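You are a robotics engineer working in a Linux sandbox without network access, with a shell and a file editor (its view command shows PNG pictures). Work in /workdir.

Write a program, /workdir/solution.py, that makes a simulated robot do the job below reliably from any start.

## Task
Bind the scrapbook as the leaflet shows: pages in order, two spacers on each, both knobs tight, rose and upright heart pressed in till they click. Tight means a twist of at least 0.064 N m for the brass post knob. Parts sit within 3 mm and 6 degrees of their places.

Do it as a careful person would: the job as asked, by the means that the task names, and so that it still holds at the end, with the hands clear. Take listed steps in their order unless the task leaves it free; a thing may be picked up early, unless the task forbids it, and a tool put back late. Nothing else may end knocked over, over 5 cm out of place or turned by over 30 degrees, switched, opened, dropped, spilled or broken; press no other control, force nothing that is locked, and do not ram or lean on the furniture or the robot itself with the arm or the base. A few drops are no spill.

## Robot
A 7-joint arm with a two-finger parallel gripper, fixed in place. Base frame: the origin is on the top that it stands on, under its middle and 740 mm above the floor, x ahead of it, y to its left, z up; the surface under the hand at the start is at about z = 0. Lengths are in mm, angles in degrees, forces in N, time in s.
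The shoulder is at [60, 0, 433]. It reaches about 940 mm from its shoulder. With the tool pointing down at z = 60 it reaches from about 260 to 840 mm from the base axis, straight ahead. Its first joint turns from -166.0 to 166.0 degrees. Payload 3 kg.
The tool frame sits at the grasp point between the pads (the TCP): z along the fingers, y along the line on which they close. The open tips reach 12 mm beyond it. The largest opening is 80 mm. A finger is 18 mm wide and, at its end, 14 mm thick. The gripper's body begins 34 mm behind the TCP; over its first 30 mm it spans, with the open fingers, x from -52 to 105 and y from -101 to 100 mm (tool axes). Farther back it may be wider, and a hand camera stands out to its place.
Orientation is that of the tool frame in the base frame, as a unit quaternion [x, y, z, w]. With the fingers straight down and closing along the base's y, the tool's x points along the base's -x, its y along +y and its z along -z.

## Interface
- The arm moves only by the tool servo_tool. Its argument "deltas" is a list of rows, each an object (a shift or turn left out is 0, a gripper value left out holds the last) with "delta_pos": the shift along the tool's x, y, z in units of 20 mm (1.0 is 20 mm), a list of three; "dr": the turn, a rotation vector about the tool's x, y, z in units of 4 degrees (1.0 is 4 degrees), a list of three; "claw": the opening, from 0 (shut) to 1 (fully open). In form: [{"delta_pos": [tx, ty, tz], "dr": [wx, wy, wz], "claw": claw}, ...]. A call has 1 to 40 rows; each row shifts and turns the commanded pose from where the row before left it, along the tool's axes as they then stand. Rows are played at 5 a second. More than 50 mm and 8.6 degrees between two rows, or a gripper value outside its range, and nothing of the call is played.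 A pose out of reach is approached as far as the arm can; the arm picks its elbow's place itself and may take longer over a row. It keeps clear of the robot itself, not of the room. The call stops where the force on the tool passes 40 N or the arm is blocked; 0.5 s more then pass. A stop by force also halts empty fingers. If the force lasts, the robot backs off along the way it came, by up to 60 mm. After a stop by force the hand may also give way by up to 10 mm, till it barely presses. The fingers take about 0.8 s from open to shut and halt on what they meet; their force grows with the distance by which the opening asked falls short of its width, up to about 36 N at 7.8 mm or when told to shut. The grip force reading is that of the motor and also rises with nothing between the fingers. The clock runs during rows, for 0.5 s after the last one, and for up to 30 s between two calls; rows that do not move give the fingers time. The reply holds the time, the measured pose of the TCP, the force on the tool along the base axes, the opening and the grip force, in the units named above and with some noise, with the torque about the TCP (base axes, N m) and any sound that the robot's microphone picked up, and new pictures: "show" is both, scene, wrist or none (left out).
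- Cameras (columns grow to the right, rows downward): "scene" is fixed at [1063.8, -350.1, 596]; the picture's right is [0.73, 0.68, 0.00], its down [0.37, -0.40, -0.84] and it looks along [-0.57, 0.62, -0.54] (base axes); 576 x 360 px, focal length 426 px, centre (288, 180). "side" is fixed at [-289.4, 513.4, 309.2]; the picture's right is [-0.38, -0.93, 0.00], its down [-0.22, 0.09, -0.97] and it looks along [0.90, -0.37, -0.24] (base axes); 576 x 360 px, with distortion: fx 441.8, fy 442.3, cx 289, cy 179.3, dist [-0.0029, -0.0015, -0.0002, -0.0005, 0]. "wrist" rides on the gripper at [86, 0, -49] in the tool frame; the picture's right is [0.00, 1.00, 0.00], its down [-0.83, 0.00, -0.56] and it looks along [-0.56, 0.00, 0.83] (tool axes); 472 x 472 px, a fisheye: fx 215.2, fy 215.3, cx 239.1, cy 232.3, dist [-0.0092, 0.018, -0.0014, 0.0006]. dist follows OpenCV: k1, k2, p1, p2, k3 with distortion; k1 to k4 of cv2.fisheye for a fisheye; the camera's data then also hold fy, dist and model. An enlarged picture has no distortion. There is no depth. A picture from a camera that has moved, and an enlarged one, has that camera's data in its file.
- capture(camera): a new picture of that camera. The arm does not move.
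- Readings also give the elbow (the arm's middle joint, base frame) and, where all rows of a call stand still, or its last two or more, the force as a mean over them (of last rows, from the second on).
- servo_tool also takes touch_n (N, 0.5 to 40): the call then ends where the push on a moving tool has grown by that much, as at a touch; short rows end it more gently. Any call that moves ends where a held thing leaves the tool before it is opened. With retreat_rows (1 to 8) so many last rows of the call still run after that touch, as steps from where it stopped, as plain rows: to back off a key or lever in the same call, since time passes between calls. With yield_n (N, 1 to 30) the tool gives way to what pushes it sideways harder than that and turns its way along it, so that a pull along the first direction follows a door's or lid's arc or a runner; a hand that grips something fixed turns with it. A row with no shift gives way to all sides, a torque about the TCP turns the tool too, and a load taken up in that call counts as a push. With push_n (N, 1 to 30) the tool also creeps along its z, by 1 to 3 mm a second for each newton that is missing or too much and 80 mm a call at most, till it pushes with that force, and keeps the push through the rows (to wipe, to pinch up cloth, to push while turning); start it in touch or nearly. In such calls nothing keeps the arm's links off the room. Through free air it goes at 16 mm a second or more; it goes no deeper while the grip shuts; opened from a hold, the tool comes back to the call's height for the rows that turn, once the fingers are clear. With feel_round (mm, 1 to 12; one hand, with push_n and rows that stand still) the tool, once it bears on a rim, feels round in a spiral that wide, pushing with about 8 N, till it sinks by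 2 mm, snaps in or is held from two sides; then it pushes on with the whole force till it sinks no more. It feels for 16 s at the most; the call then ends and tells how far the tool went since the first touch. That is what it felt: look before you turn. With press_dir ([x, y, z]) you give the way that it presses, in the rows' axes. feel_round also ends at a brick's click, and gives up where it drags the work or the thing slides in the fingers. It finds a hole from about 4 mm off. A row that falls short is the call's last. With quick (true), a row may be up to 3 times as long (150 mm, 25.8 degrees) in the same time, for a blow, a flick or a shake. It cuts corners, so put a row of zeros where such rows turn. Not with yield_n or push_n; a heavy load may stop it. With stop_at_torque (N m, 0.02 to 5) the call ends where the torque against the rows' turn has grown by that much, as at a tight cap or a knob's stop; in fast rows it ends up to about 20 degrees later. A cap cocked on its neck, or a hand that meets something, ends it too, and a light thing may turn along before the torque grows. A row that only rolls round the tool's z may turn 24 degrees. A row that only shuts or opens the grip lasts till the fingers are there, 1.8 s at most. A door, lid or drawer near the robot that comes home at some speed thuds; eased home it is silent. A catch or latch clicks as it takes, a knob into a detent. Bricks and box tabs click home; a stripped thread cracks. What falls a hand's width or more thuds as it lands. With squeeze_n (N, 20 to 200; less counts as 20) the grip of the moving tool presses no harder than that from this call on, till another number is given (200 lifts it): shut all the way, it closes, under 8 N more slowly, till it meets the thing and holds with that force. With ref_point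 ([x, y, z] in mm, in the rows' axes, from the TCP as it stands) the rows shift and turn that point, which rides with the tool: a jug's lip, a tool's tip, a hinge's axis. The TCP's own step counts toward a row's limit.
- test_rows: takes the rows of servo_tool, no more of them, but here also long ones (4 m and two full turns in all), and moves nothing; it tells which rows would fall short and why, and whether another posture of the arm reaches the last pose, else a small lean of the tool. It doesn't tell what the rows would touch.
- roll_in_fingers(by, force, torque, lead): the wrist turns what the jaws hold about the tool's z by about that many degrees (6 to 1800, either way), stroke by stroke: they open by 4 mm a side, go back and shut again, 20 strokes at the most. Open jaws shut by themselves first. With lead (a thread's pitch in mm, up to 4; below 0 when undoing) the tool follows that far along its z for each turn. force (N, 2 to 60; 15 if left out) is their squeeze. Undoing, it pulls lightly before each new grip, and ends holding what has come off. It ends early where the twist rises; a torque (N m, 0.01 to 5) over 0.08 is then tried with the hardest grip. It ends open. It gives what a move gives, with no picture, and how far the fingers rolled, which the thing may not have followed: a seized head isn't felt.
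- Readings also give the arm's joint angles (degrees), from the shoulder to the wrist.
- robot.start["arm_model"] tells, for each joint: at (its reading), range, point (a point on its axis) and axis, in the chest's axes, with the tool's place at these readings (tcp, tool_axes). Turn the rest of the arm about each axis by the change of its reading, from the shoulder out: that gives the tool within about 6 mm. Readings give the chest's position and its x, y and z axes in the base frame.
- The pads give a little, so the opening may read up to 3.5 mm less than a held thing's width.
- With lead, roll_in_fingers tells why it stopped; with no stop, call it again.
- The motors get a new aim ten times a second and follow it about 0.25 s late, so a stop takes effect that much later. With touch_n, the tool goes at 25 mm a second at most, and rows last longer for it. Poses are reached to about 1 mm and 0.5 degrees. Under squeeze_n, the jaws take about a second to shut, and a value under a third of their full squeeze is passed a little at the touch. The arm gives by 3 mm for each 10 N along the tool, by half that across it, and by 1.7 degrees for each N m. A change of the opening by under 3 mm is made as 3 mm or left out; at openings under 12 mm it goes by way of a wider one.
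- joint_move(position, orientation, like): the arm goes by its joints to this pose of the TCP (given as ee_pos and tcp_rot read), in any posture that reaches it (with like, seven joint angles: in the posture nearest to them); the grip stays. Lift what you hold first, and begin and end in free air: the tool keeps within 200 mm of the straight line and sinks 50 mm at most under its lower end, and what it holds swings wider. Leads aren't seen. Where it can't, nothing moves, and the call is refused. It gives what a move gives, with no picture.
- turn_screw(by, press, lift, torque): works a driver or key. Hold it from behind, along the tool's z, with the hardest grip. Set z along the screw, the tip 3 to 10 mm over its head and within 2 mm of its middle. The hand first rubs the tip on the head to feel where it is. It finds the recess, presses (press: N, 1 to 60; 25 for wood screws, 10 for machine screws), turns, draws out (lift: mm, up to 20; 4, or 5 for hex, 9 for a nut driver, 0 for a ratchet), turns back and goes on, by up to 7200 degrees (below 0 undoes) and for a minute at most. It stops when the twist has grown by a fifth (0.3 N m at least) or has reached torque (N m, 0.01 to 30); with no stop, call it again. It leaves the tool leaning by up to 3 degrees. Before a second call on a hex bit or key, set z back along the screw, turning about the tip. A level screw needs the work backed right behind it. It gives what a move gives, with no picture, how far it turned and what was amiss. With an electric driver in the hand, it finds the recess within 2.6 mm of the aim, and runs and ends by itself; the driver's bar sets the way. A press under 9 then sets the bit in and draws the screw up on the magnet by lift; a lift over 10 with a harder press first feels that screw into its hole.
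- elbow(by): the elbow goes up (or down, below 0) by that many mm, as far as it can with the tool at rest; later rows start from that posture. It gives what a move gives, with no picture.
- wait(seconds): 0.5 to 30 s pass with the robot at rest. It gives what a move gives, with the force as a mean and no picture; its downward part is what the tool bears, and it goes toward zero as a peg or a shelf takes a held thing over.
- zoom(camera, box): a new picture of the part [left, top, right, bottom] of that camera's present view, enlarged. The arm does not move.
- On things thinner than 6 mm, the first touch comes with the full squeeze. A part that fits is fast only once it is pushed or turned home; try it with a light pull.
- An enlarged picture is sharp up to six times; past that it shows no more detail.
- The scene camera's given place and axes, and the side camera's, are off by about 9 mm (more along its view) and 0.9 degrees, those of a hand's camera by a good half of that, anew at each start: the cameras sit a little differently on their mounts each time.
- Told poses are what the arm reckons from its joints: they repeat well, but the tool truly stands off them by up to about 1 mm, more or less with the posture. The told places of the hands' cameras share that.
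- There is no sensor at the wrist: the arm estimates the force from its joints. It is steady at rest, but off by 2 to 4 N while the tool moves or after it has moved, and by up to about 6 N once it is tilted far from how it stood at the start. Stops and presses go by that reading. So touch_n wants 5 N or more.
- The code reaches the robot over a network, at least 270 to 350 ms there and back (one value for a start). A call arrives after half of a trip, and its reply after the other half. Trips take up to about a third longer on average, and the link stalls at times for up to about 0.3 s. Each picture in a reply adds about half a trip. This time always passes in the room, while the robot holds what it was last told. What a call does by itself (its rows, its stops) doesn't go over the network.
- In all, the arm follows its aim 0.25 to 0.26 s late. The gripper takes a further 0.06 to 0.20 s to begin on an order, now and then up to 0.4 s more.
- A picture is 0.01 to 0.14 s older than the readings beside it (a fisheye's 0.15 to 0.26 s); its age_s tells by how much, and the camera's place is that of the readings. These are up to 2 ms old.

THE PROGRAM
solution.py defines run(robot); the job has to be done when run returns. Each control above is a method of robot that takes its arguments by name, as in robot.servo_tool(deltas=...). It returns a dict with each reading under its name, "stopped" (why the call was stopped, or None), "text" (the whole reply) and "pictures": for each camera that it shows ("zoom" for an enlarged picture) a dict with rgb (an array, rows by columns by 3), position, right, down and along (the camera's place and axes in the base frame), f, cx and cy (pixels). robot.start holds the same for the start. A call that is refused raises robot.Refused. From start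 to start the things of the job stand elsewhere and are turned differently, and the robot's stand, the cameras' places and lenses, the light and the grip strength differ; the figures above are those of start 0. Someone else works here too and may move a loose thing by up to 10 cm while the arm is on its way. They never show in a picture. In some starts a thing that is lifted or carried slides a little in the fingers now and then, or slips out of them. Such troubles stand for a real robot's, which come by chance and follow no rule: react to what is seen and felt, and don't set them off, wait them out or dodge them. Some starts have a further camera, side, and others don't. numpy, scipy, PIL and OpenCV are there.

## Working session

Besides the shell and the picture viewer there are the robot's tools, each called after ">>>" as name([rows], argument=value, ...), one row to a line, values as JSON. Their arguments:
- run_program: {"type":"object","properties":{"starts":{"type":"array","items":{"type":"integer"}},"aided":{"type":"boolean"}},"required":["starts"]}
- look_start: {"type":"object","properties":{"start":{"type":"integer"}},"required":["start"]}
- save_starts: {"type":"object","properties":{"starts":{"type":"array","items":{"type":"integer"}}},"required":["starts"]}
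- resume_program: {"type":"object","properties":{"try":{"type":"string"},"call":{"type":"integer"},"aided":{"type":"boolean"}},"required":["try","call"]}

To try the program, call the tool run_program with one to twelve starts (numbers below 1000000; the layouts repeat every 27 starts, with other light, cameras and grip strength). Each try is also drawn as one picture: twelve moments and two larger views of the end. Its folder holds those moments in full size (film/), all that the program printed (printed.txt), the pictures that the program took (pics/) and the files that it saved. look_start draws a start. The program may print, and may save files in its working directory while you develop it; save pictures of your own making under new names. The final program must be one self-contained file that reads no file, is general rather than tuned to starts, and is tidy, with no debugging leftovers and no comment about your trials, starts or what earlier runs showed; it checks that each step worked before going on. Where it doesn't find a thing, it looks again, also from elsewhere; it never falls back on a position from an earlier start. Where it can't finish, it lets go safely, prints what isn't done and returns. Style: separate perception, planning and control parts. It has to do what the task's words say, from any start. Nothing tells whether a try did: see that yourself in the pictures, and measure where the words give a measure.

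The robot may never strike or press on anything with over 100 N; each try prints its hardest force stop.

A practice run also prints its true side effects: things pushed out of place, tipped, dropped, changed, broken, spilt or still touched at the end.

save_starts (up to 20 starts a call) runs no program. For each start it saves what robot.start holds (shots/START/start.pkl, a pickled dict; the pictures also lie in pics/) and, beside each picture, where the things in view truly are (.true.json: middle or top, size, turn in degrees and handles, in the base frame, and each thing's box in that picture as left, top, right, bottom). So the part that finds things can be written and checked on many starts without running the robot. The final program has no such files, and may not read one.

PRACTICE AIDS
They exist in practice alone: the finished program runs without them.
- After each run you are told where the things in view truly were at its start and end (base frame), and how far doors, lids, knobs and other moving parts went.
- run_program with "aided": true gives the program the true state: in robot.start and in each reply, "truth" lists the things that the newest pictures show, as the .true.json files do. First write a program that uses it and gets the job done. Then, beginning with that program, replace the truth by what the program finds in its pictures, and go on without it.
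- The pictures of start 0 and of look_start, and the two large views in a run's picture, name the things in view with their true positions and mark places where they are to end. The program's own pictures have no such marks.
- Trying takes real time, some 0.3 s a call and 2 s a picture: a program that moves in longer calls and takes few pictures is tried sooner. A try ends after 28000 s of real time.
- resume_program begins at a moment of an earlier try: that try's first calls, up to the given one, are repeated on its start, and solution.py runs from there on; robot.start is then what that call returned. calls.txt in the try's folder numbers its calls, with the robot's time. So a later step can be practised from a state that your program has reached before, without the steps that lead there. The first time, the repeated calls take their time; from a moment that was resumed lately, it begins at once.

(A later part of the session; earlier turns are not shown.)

>>> run_program(starts=[37,38,40,35])

```text
start 37: the program ran to its end; ended at 1963 s after 1109 calls; force stops 0; side effects: none; picture: runs/024_start37/film.png
truly, at the start (base frame, mm): pink album page middle [255.0, 372.0, 16.0], turned 174.0 degrees; pearl spacer middle [454.0, 41.0, 4.0], turned -144.0 degrees; pearl spacer middle [626.0, 59.0, 4.0], turned 31.0 degrees; green album page middle [877.0, 120.0, 16.0], turned -87.0 degrees; pearl spacer middle [418.0, 220.0, 15.0], turned 0.0 degrees; pearl spacer middle [350.0, 355.0, 15.0], turned 99.0 degrees; yellow album page middle [314.0, 183.0, 16.0], turned 0.0 degrees; pearl spacer middle [466.0, 314.0, 15.0], turned 82.0 degrees; pearl spacer middle [378.0, 317.0, 15.0], turned -102.0 degrees; blue album page middle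 [823.0, 323.0, 16.0], turned -138.0 degrees; pearl spacer middle [297.0, 282.0, 15.0], turned -10.0 degrees; pearl spacer middle [665.0, 390.0, 7.0], turned -174.0 degrees; front cover middle [570.0, 321.0, 17.0], turned 0.0 degrees; brass post knob middle [698.0, 155.0, 19.0], turned 0.0 degrees; brass post knob middle [698.0, 210.0, 19.0], turned 0.0 degrees; red paper rose middle [699.0, 275.0, 28.0], turned 0.0 degrees
truly, at the end (base frame, mm): pink album page middle [577.0, 193.0, 28.0], turned -1.0 degrees; pearl spacer middle [523.0, 166.0, 50.0], turned -132.0 degrees; pearl spacer middle [523.0, 222.0, 50.0], turned 54.0 degrees; green album page middle [576.0, 193.0, 39.0], turned 0.0 degrees; pearl spacer middle [523.0, 222.0, 61.0], turned -6.0 degrees; pearl spacer middle [523.0, 166.0, 29.0], turned 66.0 degrees; yellow album page middle [576.0, 193.0, 49.0], turned 0.0 degrees; pearl spacer middle [523.0, 166.0, 40.0], turned 69.0 degrees; pearl spacer middle [523.0, 222.0, 29.0], turned -131.0 degrees; blue album page middle [576.0, 193.0, 60.0], turned -1.0 degrees; pearl spacer middle [523.0, 222.0, 40.0], turned -32.0 degrees; pearl spacer middle [523.0, 166.0, 61.0], turned -164.0 degrees; front cover middle [571.0, 194.0, 71.0], turned 0.0 degrees; brass post knob middle [522.0, 222.0, 77.0], turned -8.0 degrees; brass post knob middle [522.0, 166.0, 77.0], turned -31.0 degrees; red paper rose middle [699.0, 275.0, 28.0], turned 0.0 degrees
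heart: no heart was found
Stopped: too many tries. Not done: heart, rose.

start 38: the program ran to its end; ended at 1434 s after 838 calls; force stops 0; side effects: none; picture: runs/024_start38/film.png
truly, at the start (base frame, mm): pink album page middle [149.0, 325.0, 16.0], turned 165.0 degrees; pearl spacer middle [456.0, 55.0, 4.0], turned -65.0 degrees; pearl spacer middle [375.0, 74.0, 4.0], turned 67.0 degrees; green album page middle [774.0, 115.0, 16.0], turned 117.0 degrees; pearl spacer middle [297.0, 356.0, 15.0], turned -22.0 degrees; pearl spacer middle [372.0, 281.0, 15.0], turned -145.0 degrees; yellow album page middle [214.0, 183.0, 16.0], turned 0.0 degrees; pearl spacer middle [343.0, 371.0, 15.0], turned -180.0 degrees; pearl spacer middle [251.0, 366.0, 15.0], turned -112.0 degrees; blue album page middle [812.0, 360.0, 16.0], turned 65.0 degrees; pearl spacer middle [367.0, 326.0, 15.0], turned -138.0 degrees; pearl spacer middle [562.0, 390.0, 7.0], turned 170.0 degrees; front cover middle [470.0, 321.0, 17.0], turned 0.0 degrees; brass post knob middle [576.0, 165.0, 19.0], turned -175.0 degrees; brass post knob middle [696.0, 300.0, 19.0], turned -172.0 degrees; red paper rose middle [599.0, 275.0, 28.0], turned 0.0 degrees
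truly, at the end (base frame, mm): pink album page middle [476.0, 195.0, 28.0], turned 0.0 degrees; pearl spacer middle [423.0, 223.0, 61.0], turned -42.0 degrees; pearl spacer middle [423.0, 167.0, 50.0], turned 83.0 degrees; green album page middle [476.0, 194.0, 39.0], turned 0.0 degrees; pearl spacer middle [422.0, 222.0, 40.0], turned -44.0 degrees; pearl spacer middle [423.0, 222.0, 50.0], turned -150.0 degrees; yellow album page middle [477.0, 194.0, 49.0], turned 0.0 degrees; pearl spacer middle [423.0, 222.0, 29.0], turned 168.0 degrees; pearl spacer middle [423.0, 167.0, 29.0], turned -125.0 degrees; blue album page middle [477.0, 194.0, 60.0], turned 0.0 degrees; pearl spacer middle [423.0, 167.0, 40.0], turned -157.0 degrees; pearl spacer middle [423.0, 167.0, 61.0], turned -52.0 degrees; front cover middle [470.0, 196.0, 71.0], turned 0.0 degrees; brass post knob middle [423.0, 223.0, 77.0], turned -159.0 degrees; brass post knob middle [422.0, 167.0, 77.0], turned 145.0 degrees; red paper rose middle [483.0, 184.0, 81.0], turned -42.0 degrees
The scrapbook is bound.

start 40: the program ran to its end; ended at 1686 s after 961 calls; force stops 0; side effects: none; picture: runs/024_start40/film.png
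truly, at the start (base frame, mm): pink album page middle [155.0, 396.0, 16.0], turned 42.0 degrees; pearl spacer middle [421.0, 169.0, 15.0], turned 105.0 degrees; pearl spacer middle [519.0, 123.0, 4.0], turned 84.0 degrees; green album page middle [788.0, 152.0, 15.0], turned 157.0 degrees; pearl spacer middle [306.0, 315.0, 15.0], turned 13.0 degrees; pearl spacer middle [340.0, 422.0, 15.0], turned -108.0 degrees; yellow album page middle [214.0, 233.0, 16.0], turned 0.0 degrees; pearl spacer middle [372.0, 423.0, 15.0], turned 0.0 degrees; pearl spacer middle [442.0, 323.0, 15.0], turned -100.0 degrees; blue album page middle [747.0, 397.0, 16.0], turned 175.0 degrees; pearl spacer middle [363.0, 291.0, 15.0], turned -104.0 degrees; pearl spacer middle [324.0, 272.0, 15.0], turned 60.0 degrees; front cover middle [472.0, 395.0, 17.0], turned 0.0 degrees; brass post knob middle [726.0, 317.0, 19.0], turned 135.0 degrees; brass post knob middle [598.0, 260.0, 19.0], turned 0.0 degrees; red paper rose middle [599.0, 325.0, 28.0], turned 0.0 degrees
truly, at the end (base frame, mm): pink album page middle [476.0, 245.0, 28.0], turned -1.0 degrees; pearl spacer middle [423.0, 217.0, 40.0], turned 138.0 degrees; pearl spacer middle [423.0, 272.0, 61.0], turned 112.0 degrees; green album page middle [476.0, 244.0, 39.0], turned -1.0 degrees; pearl spacer middle [423.0, 217.0, 50.0], turned -2.0 degrees; pearl spacer middle [423.0, 217.0, 61.0], turned -179.0 degrees; yellow album page middle [477.0, 245.0, 49.0], turned 0.0 degrees; pearl spacer middle [423.0, 273.0, 29.0], turned -20.0 degrees; pearl spacer middle [423.0, 273.0, 50.0], turned -97.0 degrees; blue album page middle [476.0, 245.0, 60.0], turned 0.0 degrees; pearl spacer middle [422.0, 217.0, 29.0], turned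 -114.0 degrees; pearl spacer middle [423.0, 273.0, 40.0], turned 66.0 degrees; front cover middle [470.0, 245.0, 71.0], turned 0.0 degrees; brass post knob middle [422.0, 217.0, 77.0], turned -165.0 degrees; brass post knob middle [422.0, 273.0, 77.0], turned -7.0 degrees; red paper rose middle [483.0, 233.0, 81.0], turned 19.0 degrees
lower spacer on the blue page: stopped in row 7: the held thing left the tool; the commanded pose is now the measured one
upper knob: the knob was not lifted
The scrapbook is bound.

start 35: the program ran to its end; ended at 1491 s after 857 calls; force stops 0; side effects: none; picture: runs/024_start35/film.png
truly, at the start (base frame, mm): pink album page middle [838.0, 255.0, 16.0], turned -72.0 degrees; pearl spacer middle [541.0, 436.0, 4.0], turned -141.0 degrees; pearl spacer middle [379.0, 192.0, 4.0], turned -70.0 degrees; green album page middle [258.0, -45.0, 16.0], turned 93.0 degrees; pearl spacer middle [630.0, 241.0, 15.0], turned 63.0 degrees; pearl spacer middle [605.0, 223.0, 15.0], turned -135.0 degrees; yellow album page middle [685.0, 356.0, 16.0], turned -135.0 degrees; pearl spacer middle [622.0, 178.0, 15.0], turned -49.0 degrees; pearl spacer middle [709.0, 197.0, 15.0], turned -167.0 degrees; blue album page middle [366.0, -183.0, 14.0], turned -49.0 degrees; pearl spacer middle [730.0, 124.0, 15.0], turned -123.0 degrees; pearl spacer middle [741.0, 214.0, 15.0], turned 15.0 degrees; front cover middle [602.0, 77.0, 17.0], turned -135.0 degrees; brass post knob middle [394.0, 104.0, 19.0], turned -135.0 degrees; brass post knob middle [441.0, 95.0, 19.0], turned -16.0 degrees; red paper rose middle [479.0, 18.0, 28.0], turned -135.0 degrees
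truly, at the end (base frame, mm): pink album page middle [509.0, 162.0, 28.0], turned -135.0 degrees; pearl spacer middle [528.0, 219.0, 50.0], turned -156.0 degrees; pearl spacer middle [567.0, 181.0, 61.0], turned -84.0 degrees; green album page middle [509.0, 162.0, 39.0], turned -135.0 degrees; pearl spacer middle [528.0, 219.0, 61.0], turned 97.0 degrees; pearl spacer middle [527.0, 219.0, 40.0], turned -130.0 degrees; yellow album page middle [510.0, 161.0, 49.0], turned -134.0 degrees; pearl spacer middle [567.0, 181.0, 40.0], turned -41.0 degrees; pearl spacer middle [567.0, 180.0, 50.0], turned -157.0 degrees; blue album page middle [510.0, 161.0, 60.0], turned -135.0 degrees; pearl spacer middle [567.0, 181.0, 29.0], turned -112.0 degrees; pearl spacer middle [528.0, 220.0, 29.0], turned 18.0 degrees; front cover middle [514.0, 165.0, 71.0], turned -134.0 degrees; brass post knob middle [527.0, 220.0, 77.0], turned -133.0 degrees; brass post knob middle [567.0, 180.0, 77.0], turned -7.0 degrees; red paper rose middle [497.0, 164.0, 81.0], turned -178.0 degrees
The scrapbook is bound.
```

```bash
cd /workdir; ls; ls runs | tail -12; wc -l src/*.py; cat dev/v.sh
```

```text
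dev
pics
runs
shots
solution.py
src
start0
tmp
022_start10
022_start11
022_start12
022_start19
023_start10
023_start11
023_start13
023_start17
024_start35
024_start37
024_start38
024_start40
   156 src/a_head.py
   261 src/b_kit.py
   153 src/c_view.py
   139 src/d_fit.py
   447 src/e_find.py
   338 src/f_plan.py
   132 src/g_arm.py
   541 src/h_job.py
  2167 total
#!/bin/bash
# v.sh run from-pattern lines [all]
awk -v p="$2" 'index($0,p){f=1} f' /workdir/runs/$1/log.txt | grep -v "test_rows.*every row\|zoom box\|capture\|^< recognise" | sed 's/; mean force[^;]*//; s/ ; q\[[^;]*//; s/ w[0-9]* / /; s/deltas=/n/; s/the force on the tool changed by as much as was asked.*/TOUCH/; s/part at //g; s/z-axis //g' | if [ -z "$4" ]; then grep -v "^  #[0-9]* go [^;]*;[^;]*;[^;]*; w[0-9. ]*$\|is_there False"; else cat; fi | cut -c1-${W:-210} | head -${3:-40}
```

```bash
cd /workdir; grep -n "======== " runs/024_start37/log.txt | tail -8; wc -l runs/024_start37/log.txt; ls runs/024_start37 | head -50
```

```text
430:> do ======== lower spacer on the yellow page (call 343)
467:> do ======== blue page (call 371)
514:> do ======== upper spacer on the blue page (call 408)
559:> do ======== lower spacer on the blue page (call 444)
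634:> do ======== front cover (call 503)
683:> do ======== upper knob (call 542)
727:> do ======== lower knob (call 577)
774:> do ======== heart (call 615)
1401 runs/024_start37/log.txt
calls.txt
film
film.png
log.txt
pics
printed.txt
replies.pkl
solution.py
state_136.pkl
state_208.pkl
state_243.pkl
state_27.pkl
state_275.pkl
state_311.pkl
state_343.pkl
state_371.pkl
state_408.pkl
state_444.pkl
state_503.pkl
state_542.pkl
state_577.pkl
state_615.pkl
state_65.pkl
state_98.pkl
```

```bash
cd /workdir; cat src/h_job.py
```

```text
# ======================================================================================
# The job
# ======================================================================================

MOST_TRIES = 16
KNOB_TORQUE = 0.14
PRESS_FORCES = {HEART: (12, 17, 22, 27, 32), ROSE: (10, 14, 18, 22)}


class Worker:
    """Looks about, and picks up, carries and puts down parts."""

    def __init__(self, robot):
        self.arm = Arm(robot)
        self.scene = self.room = None
        self.held = self.hold = None  # the kind of part in the fingers, and the hand's pose on it
        self.surveys = 0
        self.adrift = None  # the kind of a part that may have come to lie on the book or on a sheet

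    def update_room(self):
        self.room = Room(self.scene)

    def moving_points(self, opening=None):
        widths = (self.arm.width, self.arm.width if opening is None else opening)
        points = hand_points(4 * int(min(widths) // 4), 4 * int(max(widths) // 4 + 1))
        return points if self.held is None else np.vstack([points, carried_points(self.held, self.hold)])

    def run_along(self, poses, opening=None):
        if not self.arm.follow(poses, opening):
            raise Trouble(self.arm.reading['stopped'] or 'a move fell short')

    def travel(self, goals, opening=None):
        """Goes to the first of some poses that the arm can get to."""
        goals = list(itertools.islice(goals, 6))
        for unwound in (False, True):
            for goal in goals:
                poses = route(self.room, self.arm.aim, goal, self.moving_points(opening))
                if self.arm.reaches(poses):
                    return self.run_along(poses, opening)
            if goals and not unwound:
                self.unwind()
        raise Trouble('a place is out of reach')

    def unwind(self):
        """Takes the arm to an easy posture, high over the table."""
        self.arm.lift(max(10, 200 - self.arm.aim[2, 3]))
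        around = bearing(self.scene.book[:3, 3] - SHOULDER)
        easy = pose(hand_axes(around + 230), SHOULDER + spin(UP, around) @ (440, 0, -130))
        if not self.arm.follow(swing(self.arm.aim, easy)) or self.held is None:
            self.arm.jump(easy)

    def look(self, point, radius, slant, distance, heading=None, pitch=0, unlike=None, opening=None):
        """Goes where the camera sees a point and takes a picture; an enlarged one, given a radius."""
        heading = heading_of(self.arm.aim) if heading is None else heading
        self.travel(viewpoints(self.room, point, slant, distance, heading, pitch, unlike), opening)
        return self.arm.capture() if radius is None else self.arm.zoom(point, radius)

    def find_board(self):
        """Searches the table for the book from high up."""
        for around in (bearing(self.arm.aim[:3, 3] - SHOULDER), 0, 45, -45, 80, -80, 20, -20):
            top = raised(self.arm.aim, max(0, 360 - self.arm.aim[2, 3]))
            high = pose(hand_axes(around + 180, 30), SHOULDER + spin(UP, around) @ (415, 0, 17))
            if not self.arm.follow(line(self.arm.aim, top, 40, 8) + swing(top, high), FULL_OPENING):
                self.arm.jump(high)
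            book = find_book(self.arm.capture())
            if book is not None:
                book, score = sharpen_book(book, self.arm.zoom(apply(book, (48, 0, 0)), 170))
                if score > 0.45 and self.measure_book(book):
                    return
        raise Trouble('the book was not found')

    def measure_book(self, book):
        """Views the book from all round, to learn just where it is and how the camera is mounted."""
        self.scene, views = Scene(book), []
        self.update_room()
        around = bearing(book[:3, 3] - SHOULDER)
        for twist, slant, pitch, distance in ((130, 20, 0, 190), (180, 8, 0, 170), (225, 30, 25, 190),
                                              (270, 34, 0, 200), (320, 15, 0, 170)):
            views.append(self.look(apply(book, (44, 0, 10)), 88, slant, distance, around + twist, pitch))
            if len(views) == 1:
                book, _ = sharpen_book(book, views[0])
                drop = MAT_TOP - book[2, 3]
                book = level_pose(book[:3, 3] + drop * UP, yaw(book))
                self.arm.mount.error = self.arm.mount.error @ pose(at=drop * views[0].camera[2, :3])
            book = calibrate(self.arm.mount, BOOK_SHAPE, book, views, (7, 5, 4, 3, 2, 1.5))
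        book = calibrate(self.arm.mount, BOOK_SHAPE, book, views, (1.5, 1, 1, 0.7, 0.7))
        self.scene = Scene(level_pose(book[:3, 3], yaw(book)))
        self.update_room()
        return min(agreement(BOOK_SHAPE, book, [view]) for view in views) > 0.4

    def survey(self):
        """Looks over the whole board for the loose parts; each time from other places than the last."""
        book, near = self.scene.book, self.surveys % 2
        self.surveys += 1
        places = ([(-260, 120), (-200, -90), (40, -90), (40, 140), (330, 120), (300, -90)] if near
                  else [(-210, 40), (40, 40), (290, 40)])
        points = [apply(book, (x, y, 0)) for x, y in places]
        if level_distance(points[-1], self.arm.aim[:3, 3]) < level_distance(points[0], self.arm.aim[:3, 3]):
            points.reverse()
        views = []
        for point in points:
            radius = level_distance(point, SHOULDER)
            point[:2] = (SHOULDER + (point - SHOULDER) * np.clip(radius, 360, 700) / radius)[:2]
            views.append(self.look(point, None, 22, 260 if near else 320, yaw(book) - 90, 15,
                                   opening=FULL_OPENING))
        self.scene.take_stock(views)
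        self.update_room()

    def room_without(self, thing):
        self.scene.loose.remove(thing)
        room = Room(self.scene)
        self.scene.loose.append(thing)
        return room

    def look_twice(self, point, large, heading=None, pitch=0):
        """Close views of a small or a large thing, one from above and one at a slant."""
        radius, slant, distance = (80, 33, 158) if large else (52, 40, 134)
        above = self.look(point, None if large else radius + 6, 4, distance + 10, heading, max(pitch, 0),
                          opening=FULL_OPENING)
        return [above, self.look(point, radius, slant, distance, None, pitch, above.eye)]

    def examine(self, thing, seat):
        """Looks at a part closely; gives the parts that are really there, and the views."""
        kind, point = thing.kind, thing.middle
        heading, pitch = heading_of(self.arm.aim) + 40 * (self.surveys % 3 - 1), 0
        if not thing.rough:
            for pick in itertools.islice(plan_picks(self.room_without(thing), thing, seat, self.arm.aim), 1):
                heading, pitch = heading_of(pick.grasp), round(pitch_of(pick.grasp))
        views = self.look_twice(point, kind.sheet, heading, pitch)
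        self.scene.identify(thing, views)
        self.update_room()
        found = [other for other in self.scene.loose if level_distance(other.middle, point) < 30]
        if not found and (not thing.rough or thing.strength > 1.7):
            raise Trouble(f'a {kind.name} is not where it was')
        return sorted(found, key=lambda other: level_distance(other.middle, point)), views

    def find(self, kind, seat):
        """A part of a kind, known closely, and the views that show it; one on top of others first."""
        def urgency(thing):
            return thing.middle[2] > MAT_TOP + 5.5 and not thing.rough, thing.strength or 1.9

        for _ in range(8):
            likely = [thing for thing in self.scene.loose if thing.tries == 0 and
                      (thing.kind is kind or thing.rough and thing.kind.cue == kind.cue)]
            if not likely:
                break
            found, views = self.examine(max(likely, key=urgency), seat)
            for thing in found:
                if thing.kind is kind and not thing.rough and thing.tries == 0:
                    return thing, views
        self.adrift = kind
        raise Trouble(f'no {kind.name} was found')

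    def search_piles(self, kind):
        """Looks for a part that may have fallen on the book, or on a sheet that is still loose."""
        scene = self.scene
        if not kind.sheet:
            for base in [scene.top_sheet] + [thing for thing in scene.loose if thing.kind.sheet]:
                views, start = [], heading_of(self.arm.aim)
                for turn in (0, 100, -100):
                    views.append(self.look(apply(base.place, (48, 0, 4)), 80, 33, 158, start + turn,
                                           unlike=views[-1].eye if views else None, opening=FULL_OPENING))
                if base in scene.loose:
                    base.place = fit(base.kind.shape, base.place, views, (6, 4, 3, *FINE))
                if scene.search_sheet(base, kind, views):
                    break
        elif all(thing.kind is not kind for thing in scene.loose):
            point = apply(scene.book, (48, 0, 40))
            above = self.look(point, 170, 6, 240, opening=FULL_OPENING)
            views = [above, self.look(point, 170, 35, 230, unlike=above.eye)]
            place = find_fallen_sheet(kind, scene.book, views)
            scene.loose += [] if place is None else [Thing(kind, place)]
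        self.update_room()

    def fetch(self, kind, seat):
        """Takes a part in a sure hold and tells so, or else moves it to where that is easier."""
        thing, views = self.find(kind, seat)
        room = self.room_without(thing)
        pick = self.choose_pick(room, thing, seat)
        if kind.sheet and (pick is None or pick.cost > 7) and self.drag(room, thing):
            self.survey()
            return False
        if pick is None:
            thing.tries += 1
            raise Trouble(f'no way was found to take the {kind.name}')
        self.pick_up(room, thing, views, pick)
        if pick.hold.makeshift:
            self.put_down()
        return not pick.hold.makeshift

    def choose_pick(self, room, thing, seat):
        """The best way to pick a part up that the arm can go through with, or None."""
        start = self.arm.aim
        for pick in plan_picks(room, thing, seat, start):
            over, there = raised(pick.grasp, 50), raised(pick.drop, 50)
            onward = [pick.grasp, over, *swing(over, there)[::2], there, pick.drop]
            if self.arm.reaches([*swing(start, over)[::2], over, *onward]):
                return pick
        return None

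    def drag(self, room, thing):
        """Draws a sheet into easier reach with the shut fingers; tells whether there was a way."""
        for hand, way in plan_drags(room, thing, self.arm.aim):
            hover = hover_over(self.room, hand, hand_points(0, 0), 40)
            if self.arm.reaches([*swing(self.arm.aim, hover), hand, shifted(hand, way)]):
                self.travel([hover], 0)
                self.arm.lower(raised(hand, -18), 6, slow=26, pace=2)
                pressing = raised(self.arm.aim, -2.5)
                self.arm.follow([pressing, *line(pressing, shifted(pressing, way), 6, 4)])
                self.arm.lift(30)
                return True
        return False

    def pick_up(self, room, thing, views, pick):
        """Takes a part, after a last look from right above it."""
        kind = thing.kind
        opening = min(FULL_OPENING, pick.hold.width + 2 * FINGER_GAP)
        hover = hover_over(self.room, pick.grasp, hand_points(pick.hold.width, opening), 40)
        grasp, (distance, turn) = pick.grasp, apart(hover, self.arm.aim)
        self.travel([hover], opening)
        if distance > 30 or turn > 10:
            views = [*views, self.arm.zoom(thing.middle, 80 if kind.sheet else 35)]
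            place = fit(kind.shape, thing.place, views[-1:], FINE, springs((1, 1, 0.1), 0.3), thing.place)
            if agreement(kind.shape, place, views[-1:]) < 0.25:
                raise Trouble(f'the {kind.name} is not where it was')
            grasp, thing.place = place @ np.linalg.inv(thing.place) @ grasp, place
        self.close_on(kind, grasp, pick.hold.width, pick.hold.makeshift)
        self.scene.loose.remove(thing)
        self.room, self.held, self.hold = room, kind, centred(kind, thing.place, self.arm.hand)
        if kind.sheet:
            self.ease_on_posts(thing.place)
        top = hover_over(room, self.arm.aim, self.moving_points(), 25)
        if not self.arm.lift(top[2, 3] - self.arm.aim[2, 3]):
            raise Trouble(f'the {kind.name} was not lifted')
        if not pick.hold.makeshift or self.arm.width < 5:
            self.check_hold()

    def ease_on_posts(self, place):
        """Turns a held sheet level if it hangs on a post, where it would jam and lift the book."""
        hole = self.scene.threaded_hole(place)
        if hole is not None:
            hanging, level = pose(at=hole), pose(turn_between(place[:3, 2], UP), hole)
            grip = np.linalg.inv(hanging) @ self.arm.aim
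            self.run_along([step @ grip for step in line(hanging, level, 5, 2, turn=0)])

    def close_on(self, kind, grasp, width, makeshift=False):
        """Goes down over a part and shuts the fingers on it."""
        above = raised(grasp, 12 if kind is not ROSE else 18)
        if not (self.arm.reach(above, 0.6) and self.arm.reach(grasp, 0.6, slow=20)):
            raise Trouble(f'the fingers met something on their way to the {kind.name}')
        self.arm.set_opening(0, squeeze_n=20 if makeshift else kind.squeeze)
        if not (5 if makeshift else width - 6) < self.arm.width < width + 3:
            self.arm.set_opening(width + 2 * FINGER_GAP)
            raise Trouble(f'the fingers did not close on the {kind.name}')

    def check_hold(self):
        """Sees how the held part sits in the fingers now."""
        if self.arm.width < 5:
            raise Trouble(f'the {self.held.name} has slipped out')
        middle = apply(self.arm.hand @ np.linalg.inv(self.hold), self.held.middle)
        view = self.arm.zoom(middle, 70 if self.held.sheet else self.held.radius + 14)
        hold, score = measure_hold(self.held, self.hold, view)
        if score < 0.45:
            raise Trouble(f'the {self.held.name} is not seen well in the fingers')
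        change, self.hold = apart(hold, self.hold), hold
        return change

    def let_go(self):
        """Opens the fingers a little and draws them up."""
        self.arm.set_opening(min(FULL_OPENING, self.arm.width + 2 * FINGER_GAP + 2))
        self.held = None
        self.arm.lift(25)

    def put_down(self):
        """Lays the held part on a free spot, the usual way up as far as the hand can turn it."""
        kind, hold = self.held, self.hold
        rests = varied(rest_stances(self.room, kind, hold, self.arm.aim), lambda rest: rest[1:])
        for _, rest in itertools.islice(rests, 20):
            hover = hover_over(self.room, rest, self.moving_points(), 20)
            if self.arm.reaches([*swing(self.arm.aim, hover), rest]):
                self.travel([hover])
                self.arm.lower(rest, 6, slow=15)
                place = self.arm.hand @ np.linalg.inv(hold)
                self.let_go()
                self.scene.loose.append(Thing(kind, place, None if kind.sheet else 3.0))
                return self.update_room()
        raise Trouble(f'there is no free spot for the {kind.name}')

    def recover(self):
        """Frees the hand and takes stock anew."""
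        self.arm.lift(30)
        if self.held is not None and self.arm.width < 5:
            self.adrift, self.held = self.held, None
        if self.held is not None:
            self.put_down()
        self.survey()
        if self.adrift is not None:
            self.search_piles(self.adrift)


class Binder(Worker):
    """Does the leaflet's steps, and sees that each is done before it goes on."""

    def __init__(self, robot):
        super().__init__(robot)
        self.step, self.misses = None, 0
        self.delivered = False  # the step's part was let go on its post or in its socket
        self.fast = False  # it was felt to go tight, or heard to click

    @property
    def seat(self):
        return self.scene.seat(self.step)

    def do(self, step):
        self.step, self.misses, self.adrift, self.delivered, self.fast = step, 0, None, False, False
        upset = False
        for _ in range(MOST_TRIES):
            try:
                if upset:
                    self.recover()
                    self.check_stack()
                if self.advance(self.delivered or upset and self.adrift is not None):
                    return
                upset = False
            except Trouble as trouble:
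                print(f'{step.name}: {trouble}')
                upset = True
        raise Trouble('too many tries')

    def advance(self, may_be_there):
        """Does what the step needs next; tells whether the step was seen to be done."""
        kind = self.step.kind
        place = self.inspect() if may_be_there else None
        if place is None and self.delivered:
            self.delivered = False
            raise Trouble(f'the {kind.name} is not seen in its place')
        if place is None:
            self.deliver()
            return False
        self.scene.forget_near(apply(place, kind.middle))
        self.update_room()
        if is_home(kind, place, self.seat) and (self.fast or kind.sheet or kind is SPACER):
            self.scene.built.append(Thing(kind, place if kind is ROSE else self.seat))
            self.update_room()
            return True
        self.drive_home(Thing(kind, place))
        return False

    def deliver(self):
        """Fetches a part and puts it on the book, or else puts it down to take it in a better way."""
        kind = self.step.kind
        if kind in CHARMS and not self.delivered:
            self.scene.sight_cover(self.look_twice(self.scene.top_sheet.middle, True), 1.5)
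        if not self.fetch(kind, self.seat):
            return
        self.delivered = self.fast = self.arm.clicked = False
        misses = self.misses
        while self.misses < misses + 3 and (drop := self.hover_over_seat()) is not None:
            if (self.thread if kind.sheet else self.insert)(drop):
                self.delivered, self.adrift, self.fast = True, kind, kind in CHARMS and self.arm.clicked
                return self.tighten() if kind is KNOB else self.let_go()
            self.misses += 1
            self.arm.lift(max(5, self.entry(drop)[2, 3] + 8 - self.arm.aim[2, 3]))
        self.put_down()
        if self.misses > misses:
            self.check_stack()

    def check_stack(self):
        """Measures the posts anew; if the back cover has left its jig, carries it back by a post."""
        scene, book = self.scene, self.scene.book
        for _ in range(0 if self.step.kind in CHARMS or scene.book_is_covered() else 3):
            place = scene.sight_stack(self.look_twice(apply(scene.top_sheet.place, (36, 0, 20)), True))
            if place is None or np.less(apart(place, book), (0.7, 1.0)).all():
                return
            if tilt(place) < 1.5 and place[2, 3] < book[2, 3] + 2:
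                scene.move_book(level_pose((*place[:2, 3], book[2, 3]), yaw(place)))
                return self.update_room()
            holds = [pose(hand_axes(turn), (0, y, POST_TOP - 3)) for turn in (90, 270) for _, y in POST_SIDES]
            hold = min(holds, key=lambda one: strain(book @ one))
            self.travel([raised(place @ hold, 40)], 24)
            self.close_on(BACK_COVER, place @ hold, 8)
            self.run_along(line(self.arm.aim, raised(book @ hold, 8), 2, 1))
            self.arm.lower(book @ hold, 6, pace=1.5)
            self.let_go()

    def entry(self, drop):
        """The hand's pose at which the held part is about to meet its post or socket."""
        seated = drop @ np.linalg.inv(self.hold)
        mouth = self.seat[2, 3] if self.held in CHARMS else self.scene.book[2, 3] + POST_TOP
        return raised(drop, mouth - apply(seated, self.held.points)[:, 2].min())

    def hover_over_seat(self):
        """Brings the held part over its seat; gives the pose to lower it to, or None if there is none."""
        looked = False
        for _ in range(4):
            for _, drop in seat_stances(self.room, self.held, self.hold, self.seat, self.arm.aim)[:6]:
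                hover = hover_over(self.room, self.entry(drop), self.moving_points(), 8)
                if self.arm.reaches([*swing(self.arm.aim, hover), drop]):
                    break
            else:
                return None
            if looked and np.less(apart(hover, self.arm.aim), (12, 12)).all():
                return drop
            self.travel([hover])
            if self.held in CHARMS:
                self.scene.sight_cover([self.arm.zoom(self.scene.top_sheet.middle, 70)], 0.4)
            self.check_hold()
            looked = True
        return None

    def approach(self, drop):
        """Goes to just above where the held part meets its post or socket; gives that meeting pose."""
        entry = self.entry(drop)
        if not self.arm.reach(raised(entry, 3)):
            raise Trouble(f'the {self.held.name} met something on its way to the book')
        return entry

    def thread(self, drop):
        """Lowers the held sheet on to the posts; tells whether it went down.

        Later attempts aim a little long or short, where the camera is least sure.
        """
        drop = shifted(drop, (0, 0, 1, -1)[self.misses % 4] * spin(UP, heading_of(drop))[:, 0])
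        entry = self.approach(drop)
        self.arm.lower(raised(entry, -8), 8, slow=12, pace=2)
        shift, swing_angle = self.check_hold()
        if shift > 2.5 or swing_angle > 2 or self.arm.hand[2, 3] > entry[2, 3] - 6:
            return False
        self.arm.lower(raised(drop, -0.5), 10, slow=5, pace=2)
        return self.arm.hand[2, 3] < drop[2, 3] + 2.5

    def insert(self, drop):
        """Lowers a small part on to its post, or its pin into the socket; tells whether it went in.

        Later attempts feel round for the way.
        """
        kind, entry = self.held, self.approach(drop)
        way = entry[2, 3] - drop[2, 3]
        if kind in CHARMS:
            drop = raised(entry, -min(5.0, way))
        enough = entry[2, 3] - {SPACER: 6.0, KNOB: 0.6}.get(kind, min(2.6, way - 0.8))
        self.arm.lower(drop, 5 if kind in CHARMS else 6, slow=60, pace=2.5 if kind is SPACER else 1.3)
        if self.misses > 0 and self.arm.hand[2, 3] > enough:
            self.arm.push(8, feel_round=3)
            if kind not in CHARMS:
                self.arm.lower(raised(self.arm.aim, drop[2, 3] - self.arm.aim[2, 3]), 6, slow=60)
        return self.arm.hand[2, 3] < enough

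    def tighten(self):
        """Screws the knob between the fingers down till it is tight."""
        self.held = None
        self.fast = any(self.arm.roll(1800, KNOB_TORQUE) for _ in range(5))
        self.arm.lift(25)

    def inspect(self):
        """Looks for the step's part at its seat; gives its pose there, or None."""
        kind, middle = self.step.kind, apply(self.seat, self.step.kind.middle)
        if kind in CHARMS:
            views = self.look_twice(middle, False)
            place, _ = find_on_seat(kind, self.seat, views)
            return place if is_there(kind, place, views) else None
        radius, distance = (80, 150) if kind.sheet else (kind.radius + 16, 128)
        for turn, pitch in ((0, round(pitch_of(self.arm.aim))), (70, 0), (-140, 15)):
            view = self.look(middle, radius, 38, distance, heading_of(self.arm.aim) + turn, pitch)
            place, score = find_on_seat(kind, self.seat, [view])
            if score > (0.45 if kind is SPACER else 0.56):
                if not kind.sheet or sheet_by_colour(place, [view]) is kind:
                    return place
        return None

    def drive_home(self, thing):
        """Sees to a part that is on its post or in its socket, but not yet as it should be."""
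        kind, askew = thing.kind, wrap(yaw(self.seat) - yaw(thing.place))
        self.delivered = True
        if kind is KNOB:
            self.straddle(thing, 6)
            if self.fast:  # it went tight before it was down, so it starts afresh
                self.arm.roll(-900, 2 * KNOB_TORQUE)
            self.tighten()
        elif kind is HEART and abs(askew) > 3:
            self.straddle(thing, 10)
            self.arm.set_opening(0, squeeze_n=kind.squeeze)
            about = pose(at=thing.place[:3, 3])
            straight = about @ pose(spin(UP, askew)) @ np.linalg.inv(about) @ self.arm.aim
            self.arm.follow(line(self.arm.aim, straight, 5, 2))
            self.arm.settle(straight)
            self.let_go()
        elif kind in CHARMS:
            self.press(thing)
        else:
            self.scene.loose.append(thing)
            self.update_room()
            self.delivered = False

    def straddle(self, thing, depth):
        """Brings the open fingers straight down on both sides of a part on the book."""
        turns = range(0, 360, 15) if thing.kind.round else thing.kind.headings[:2]
        middle = thing.middle if thing.kind is HEART else thing.place[:3, 3]
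        hands = [pose(hand_axes(yaw(thing.place) + turn), middle + depth * UP) for turn in turns]
        self.travel((raised(hand, 30) for _, hand in stances(self.room, hands, 25, self.arm.aim)), 34)
        if not self.arm.reach(raised(self.arm.aim, -30), slow=16):
            raise Trouble(f'the fingers met something on their way to the {thing.kind.name}')

    def press(self, thing):
        """Presses the heart or the rose into its socket with the shut fingers, till it clicks."""
        top = apply(thing.place, (0, 0, thing.kind.points[:, 2].max()))
        hands = [pose(hand_axes(yaw(self.seat) + turn), top + TIP * UP) for turn in range(0, 360, 15)]
        self.travel((raised(hand, 25) for _, hand in stances(self.room, hands, 0, self.arm.aim)), 0)
        self.arm.lower(raised(self.arm.aim, -32), 5, slow=12, pace=1.2)
        for force in PRESS_FORCES[thing.kind]:
            if not self.arm.clicked:
                self.arm.push(force)
        self.fast = self.arm.clicked
        self.arm.lift(25)

    def withdraw(self):
        """Puts down whatever is in the fingers and takes the hand clear."""
        self.arm.lift(30)
        if self.held is not None and self.arm.width > 5:
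            try:
                self.put_down()
            except Trouble:
                self.arm.lower(raised(self.arm.aim, -self.arm.aim[2, 3]), 6, slow=0)
                self.let_go()
        self.arm.lift(max(10, 220 - self.arm.aim[2, 3]))


def run(robot):
    binder, steps = Binder(robot), leaflet_steps()
    try:
        binder.find_board()
        binder.survey()
        while steps:
            binder.do(steps[0])
            steps.pop(0)
        print('The scrapbook is bound.')
    except (Trouble, robot.Refused) as trouble:
        print(f'Stopped: {trouble}. Not done: {", ".join(step.name for step in steps)}.')
    binder.withdraw()
```

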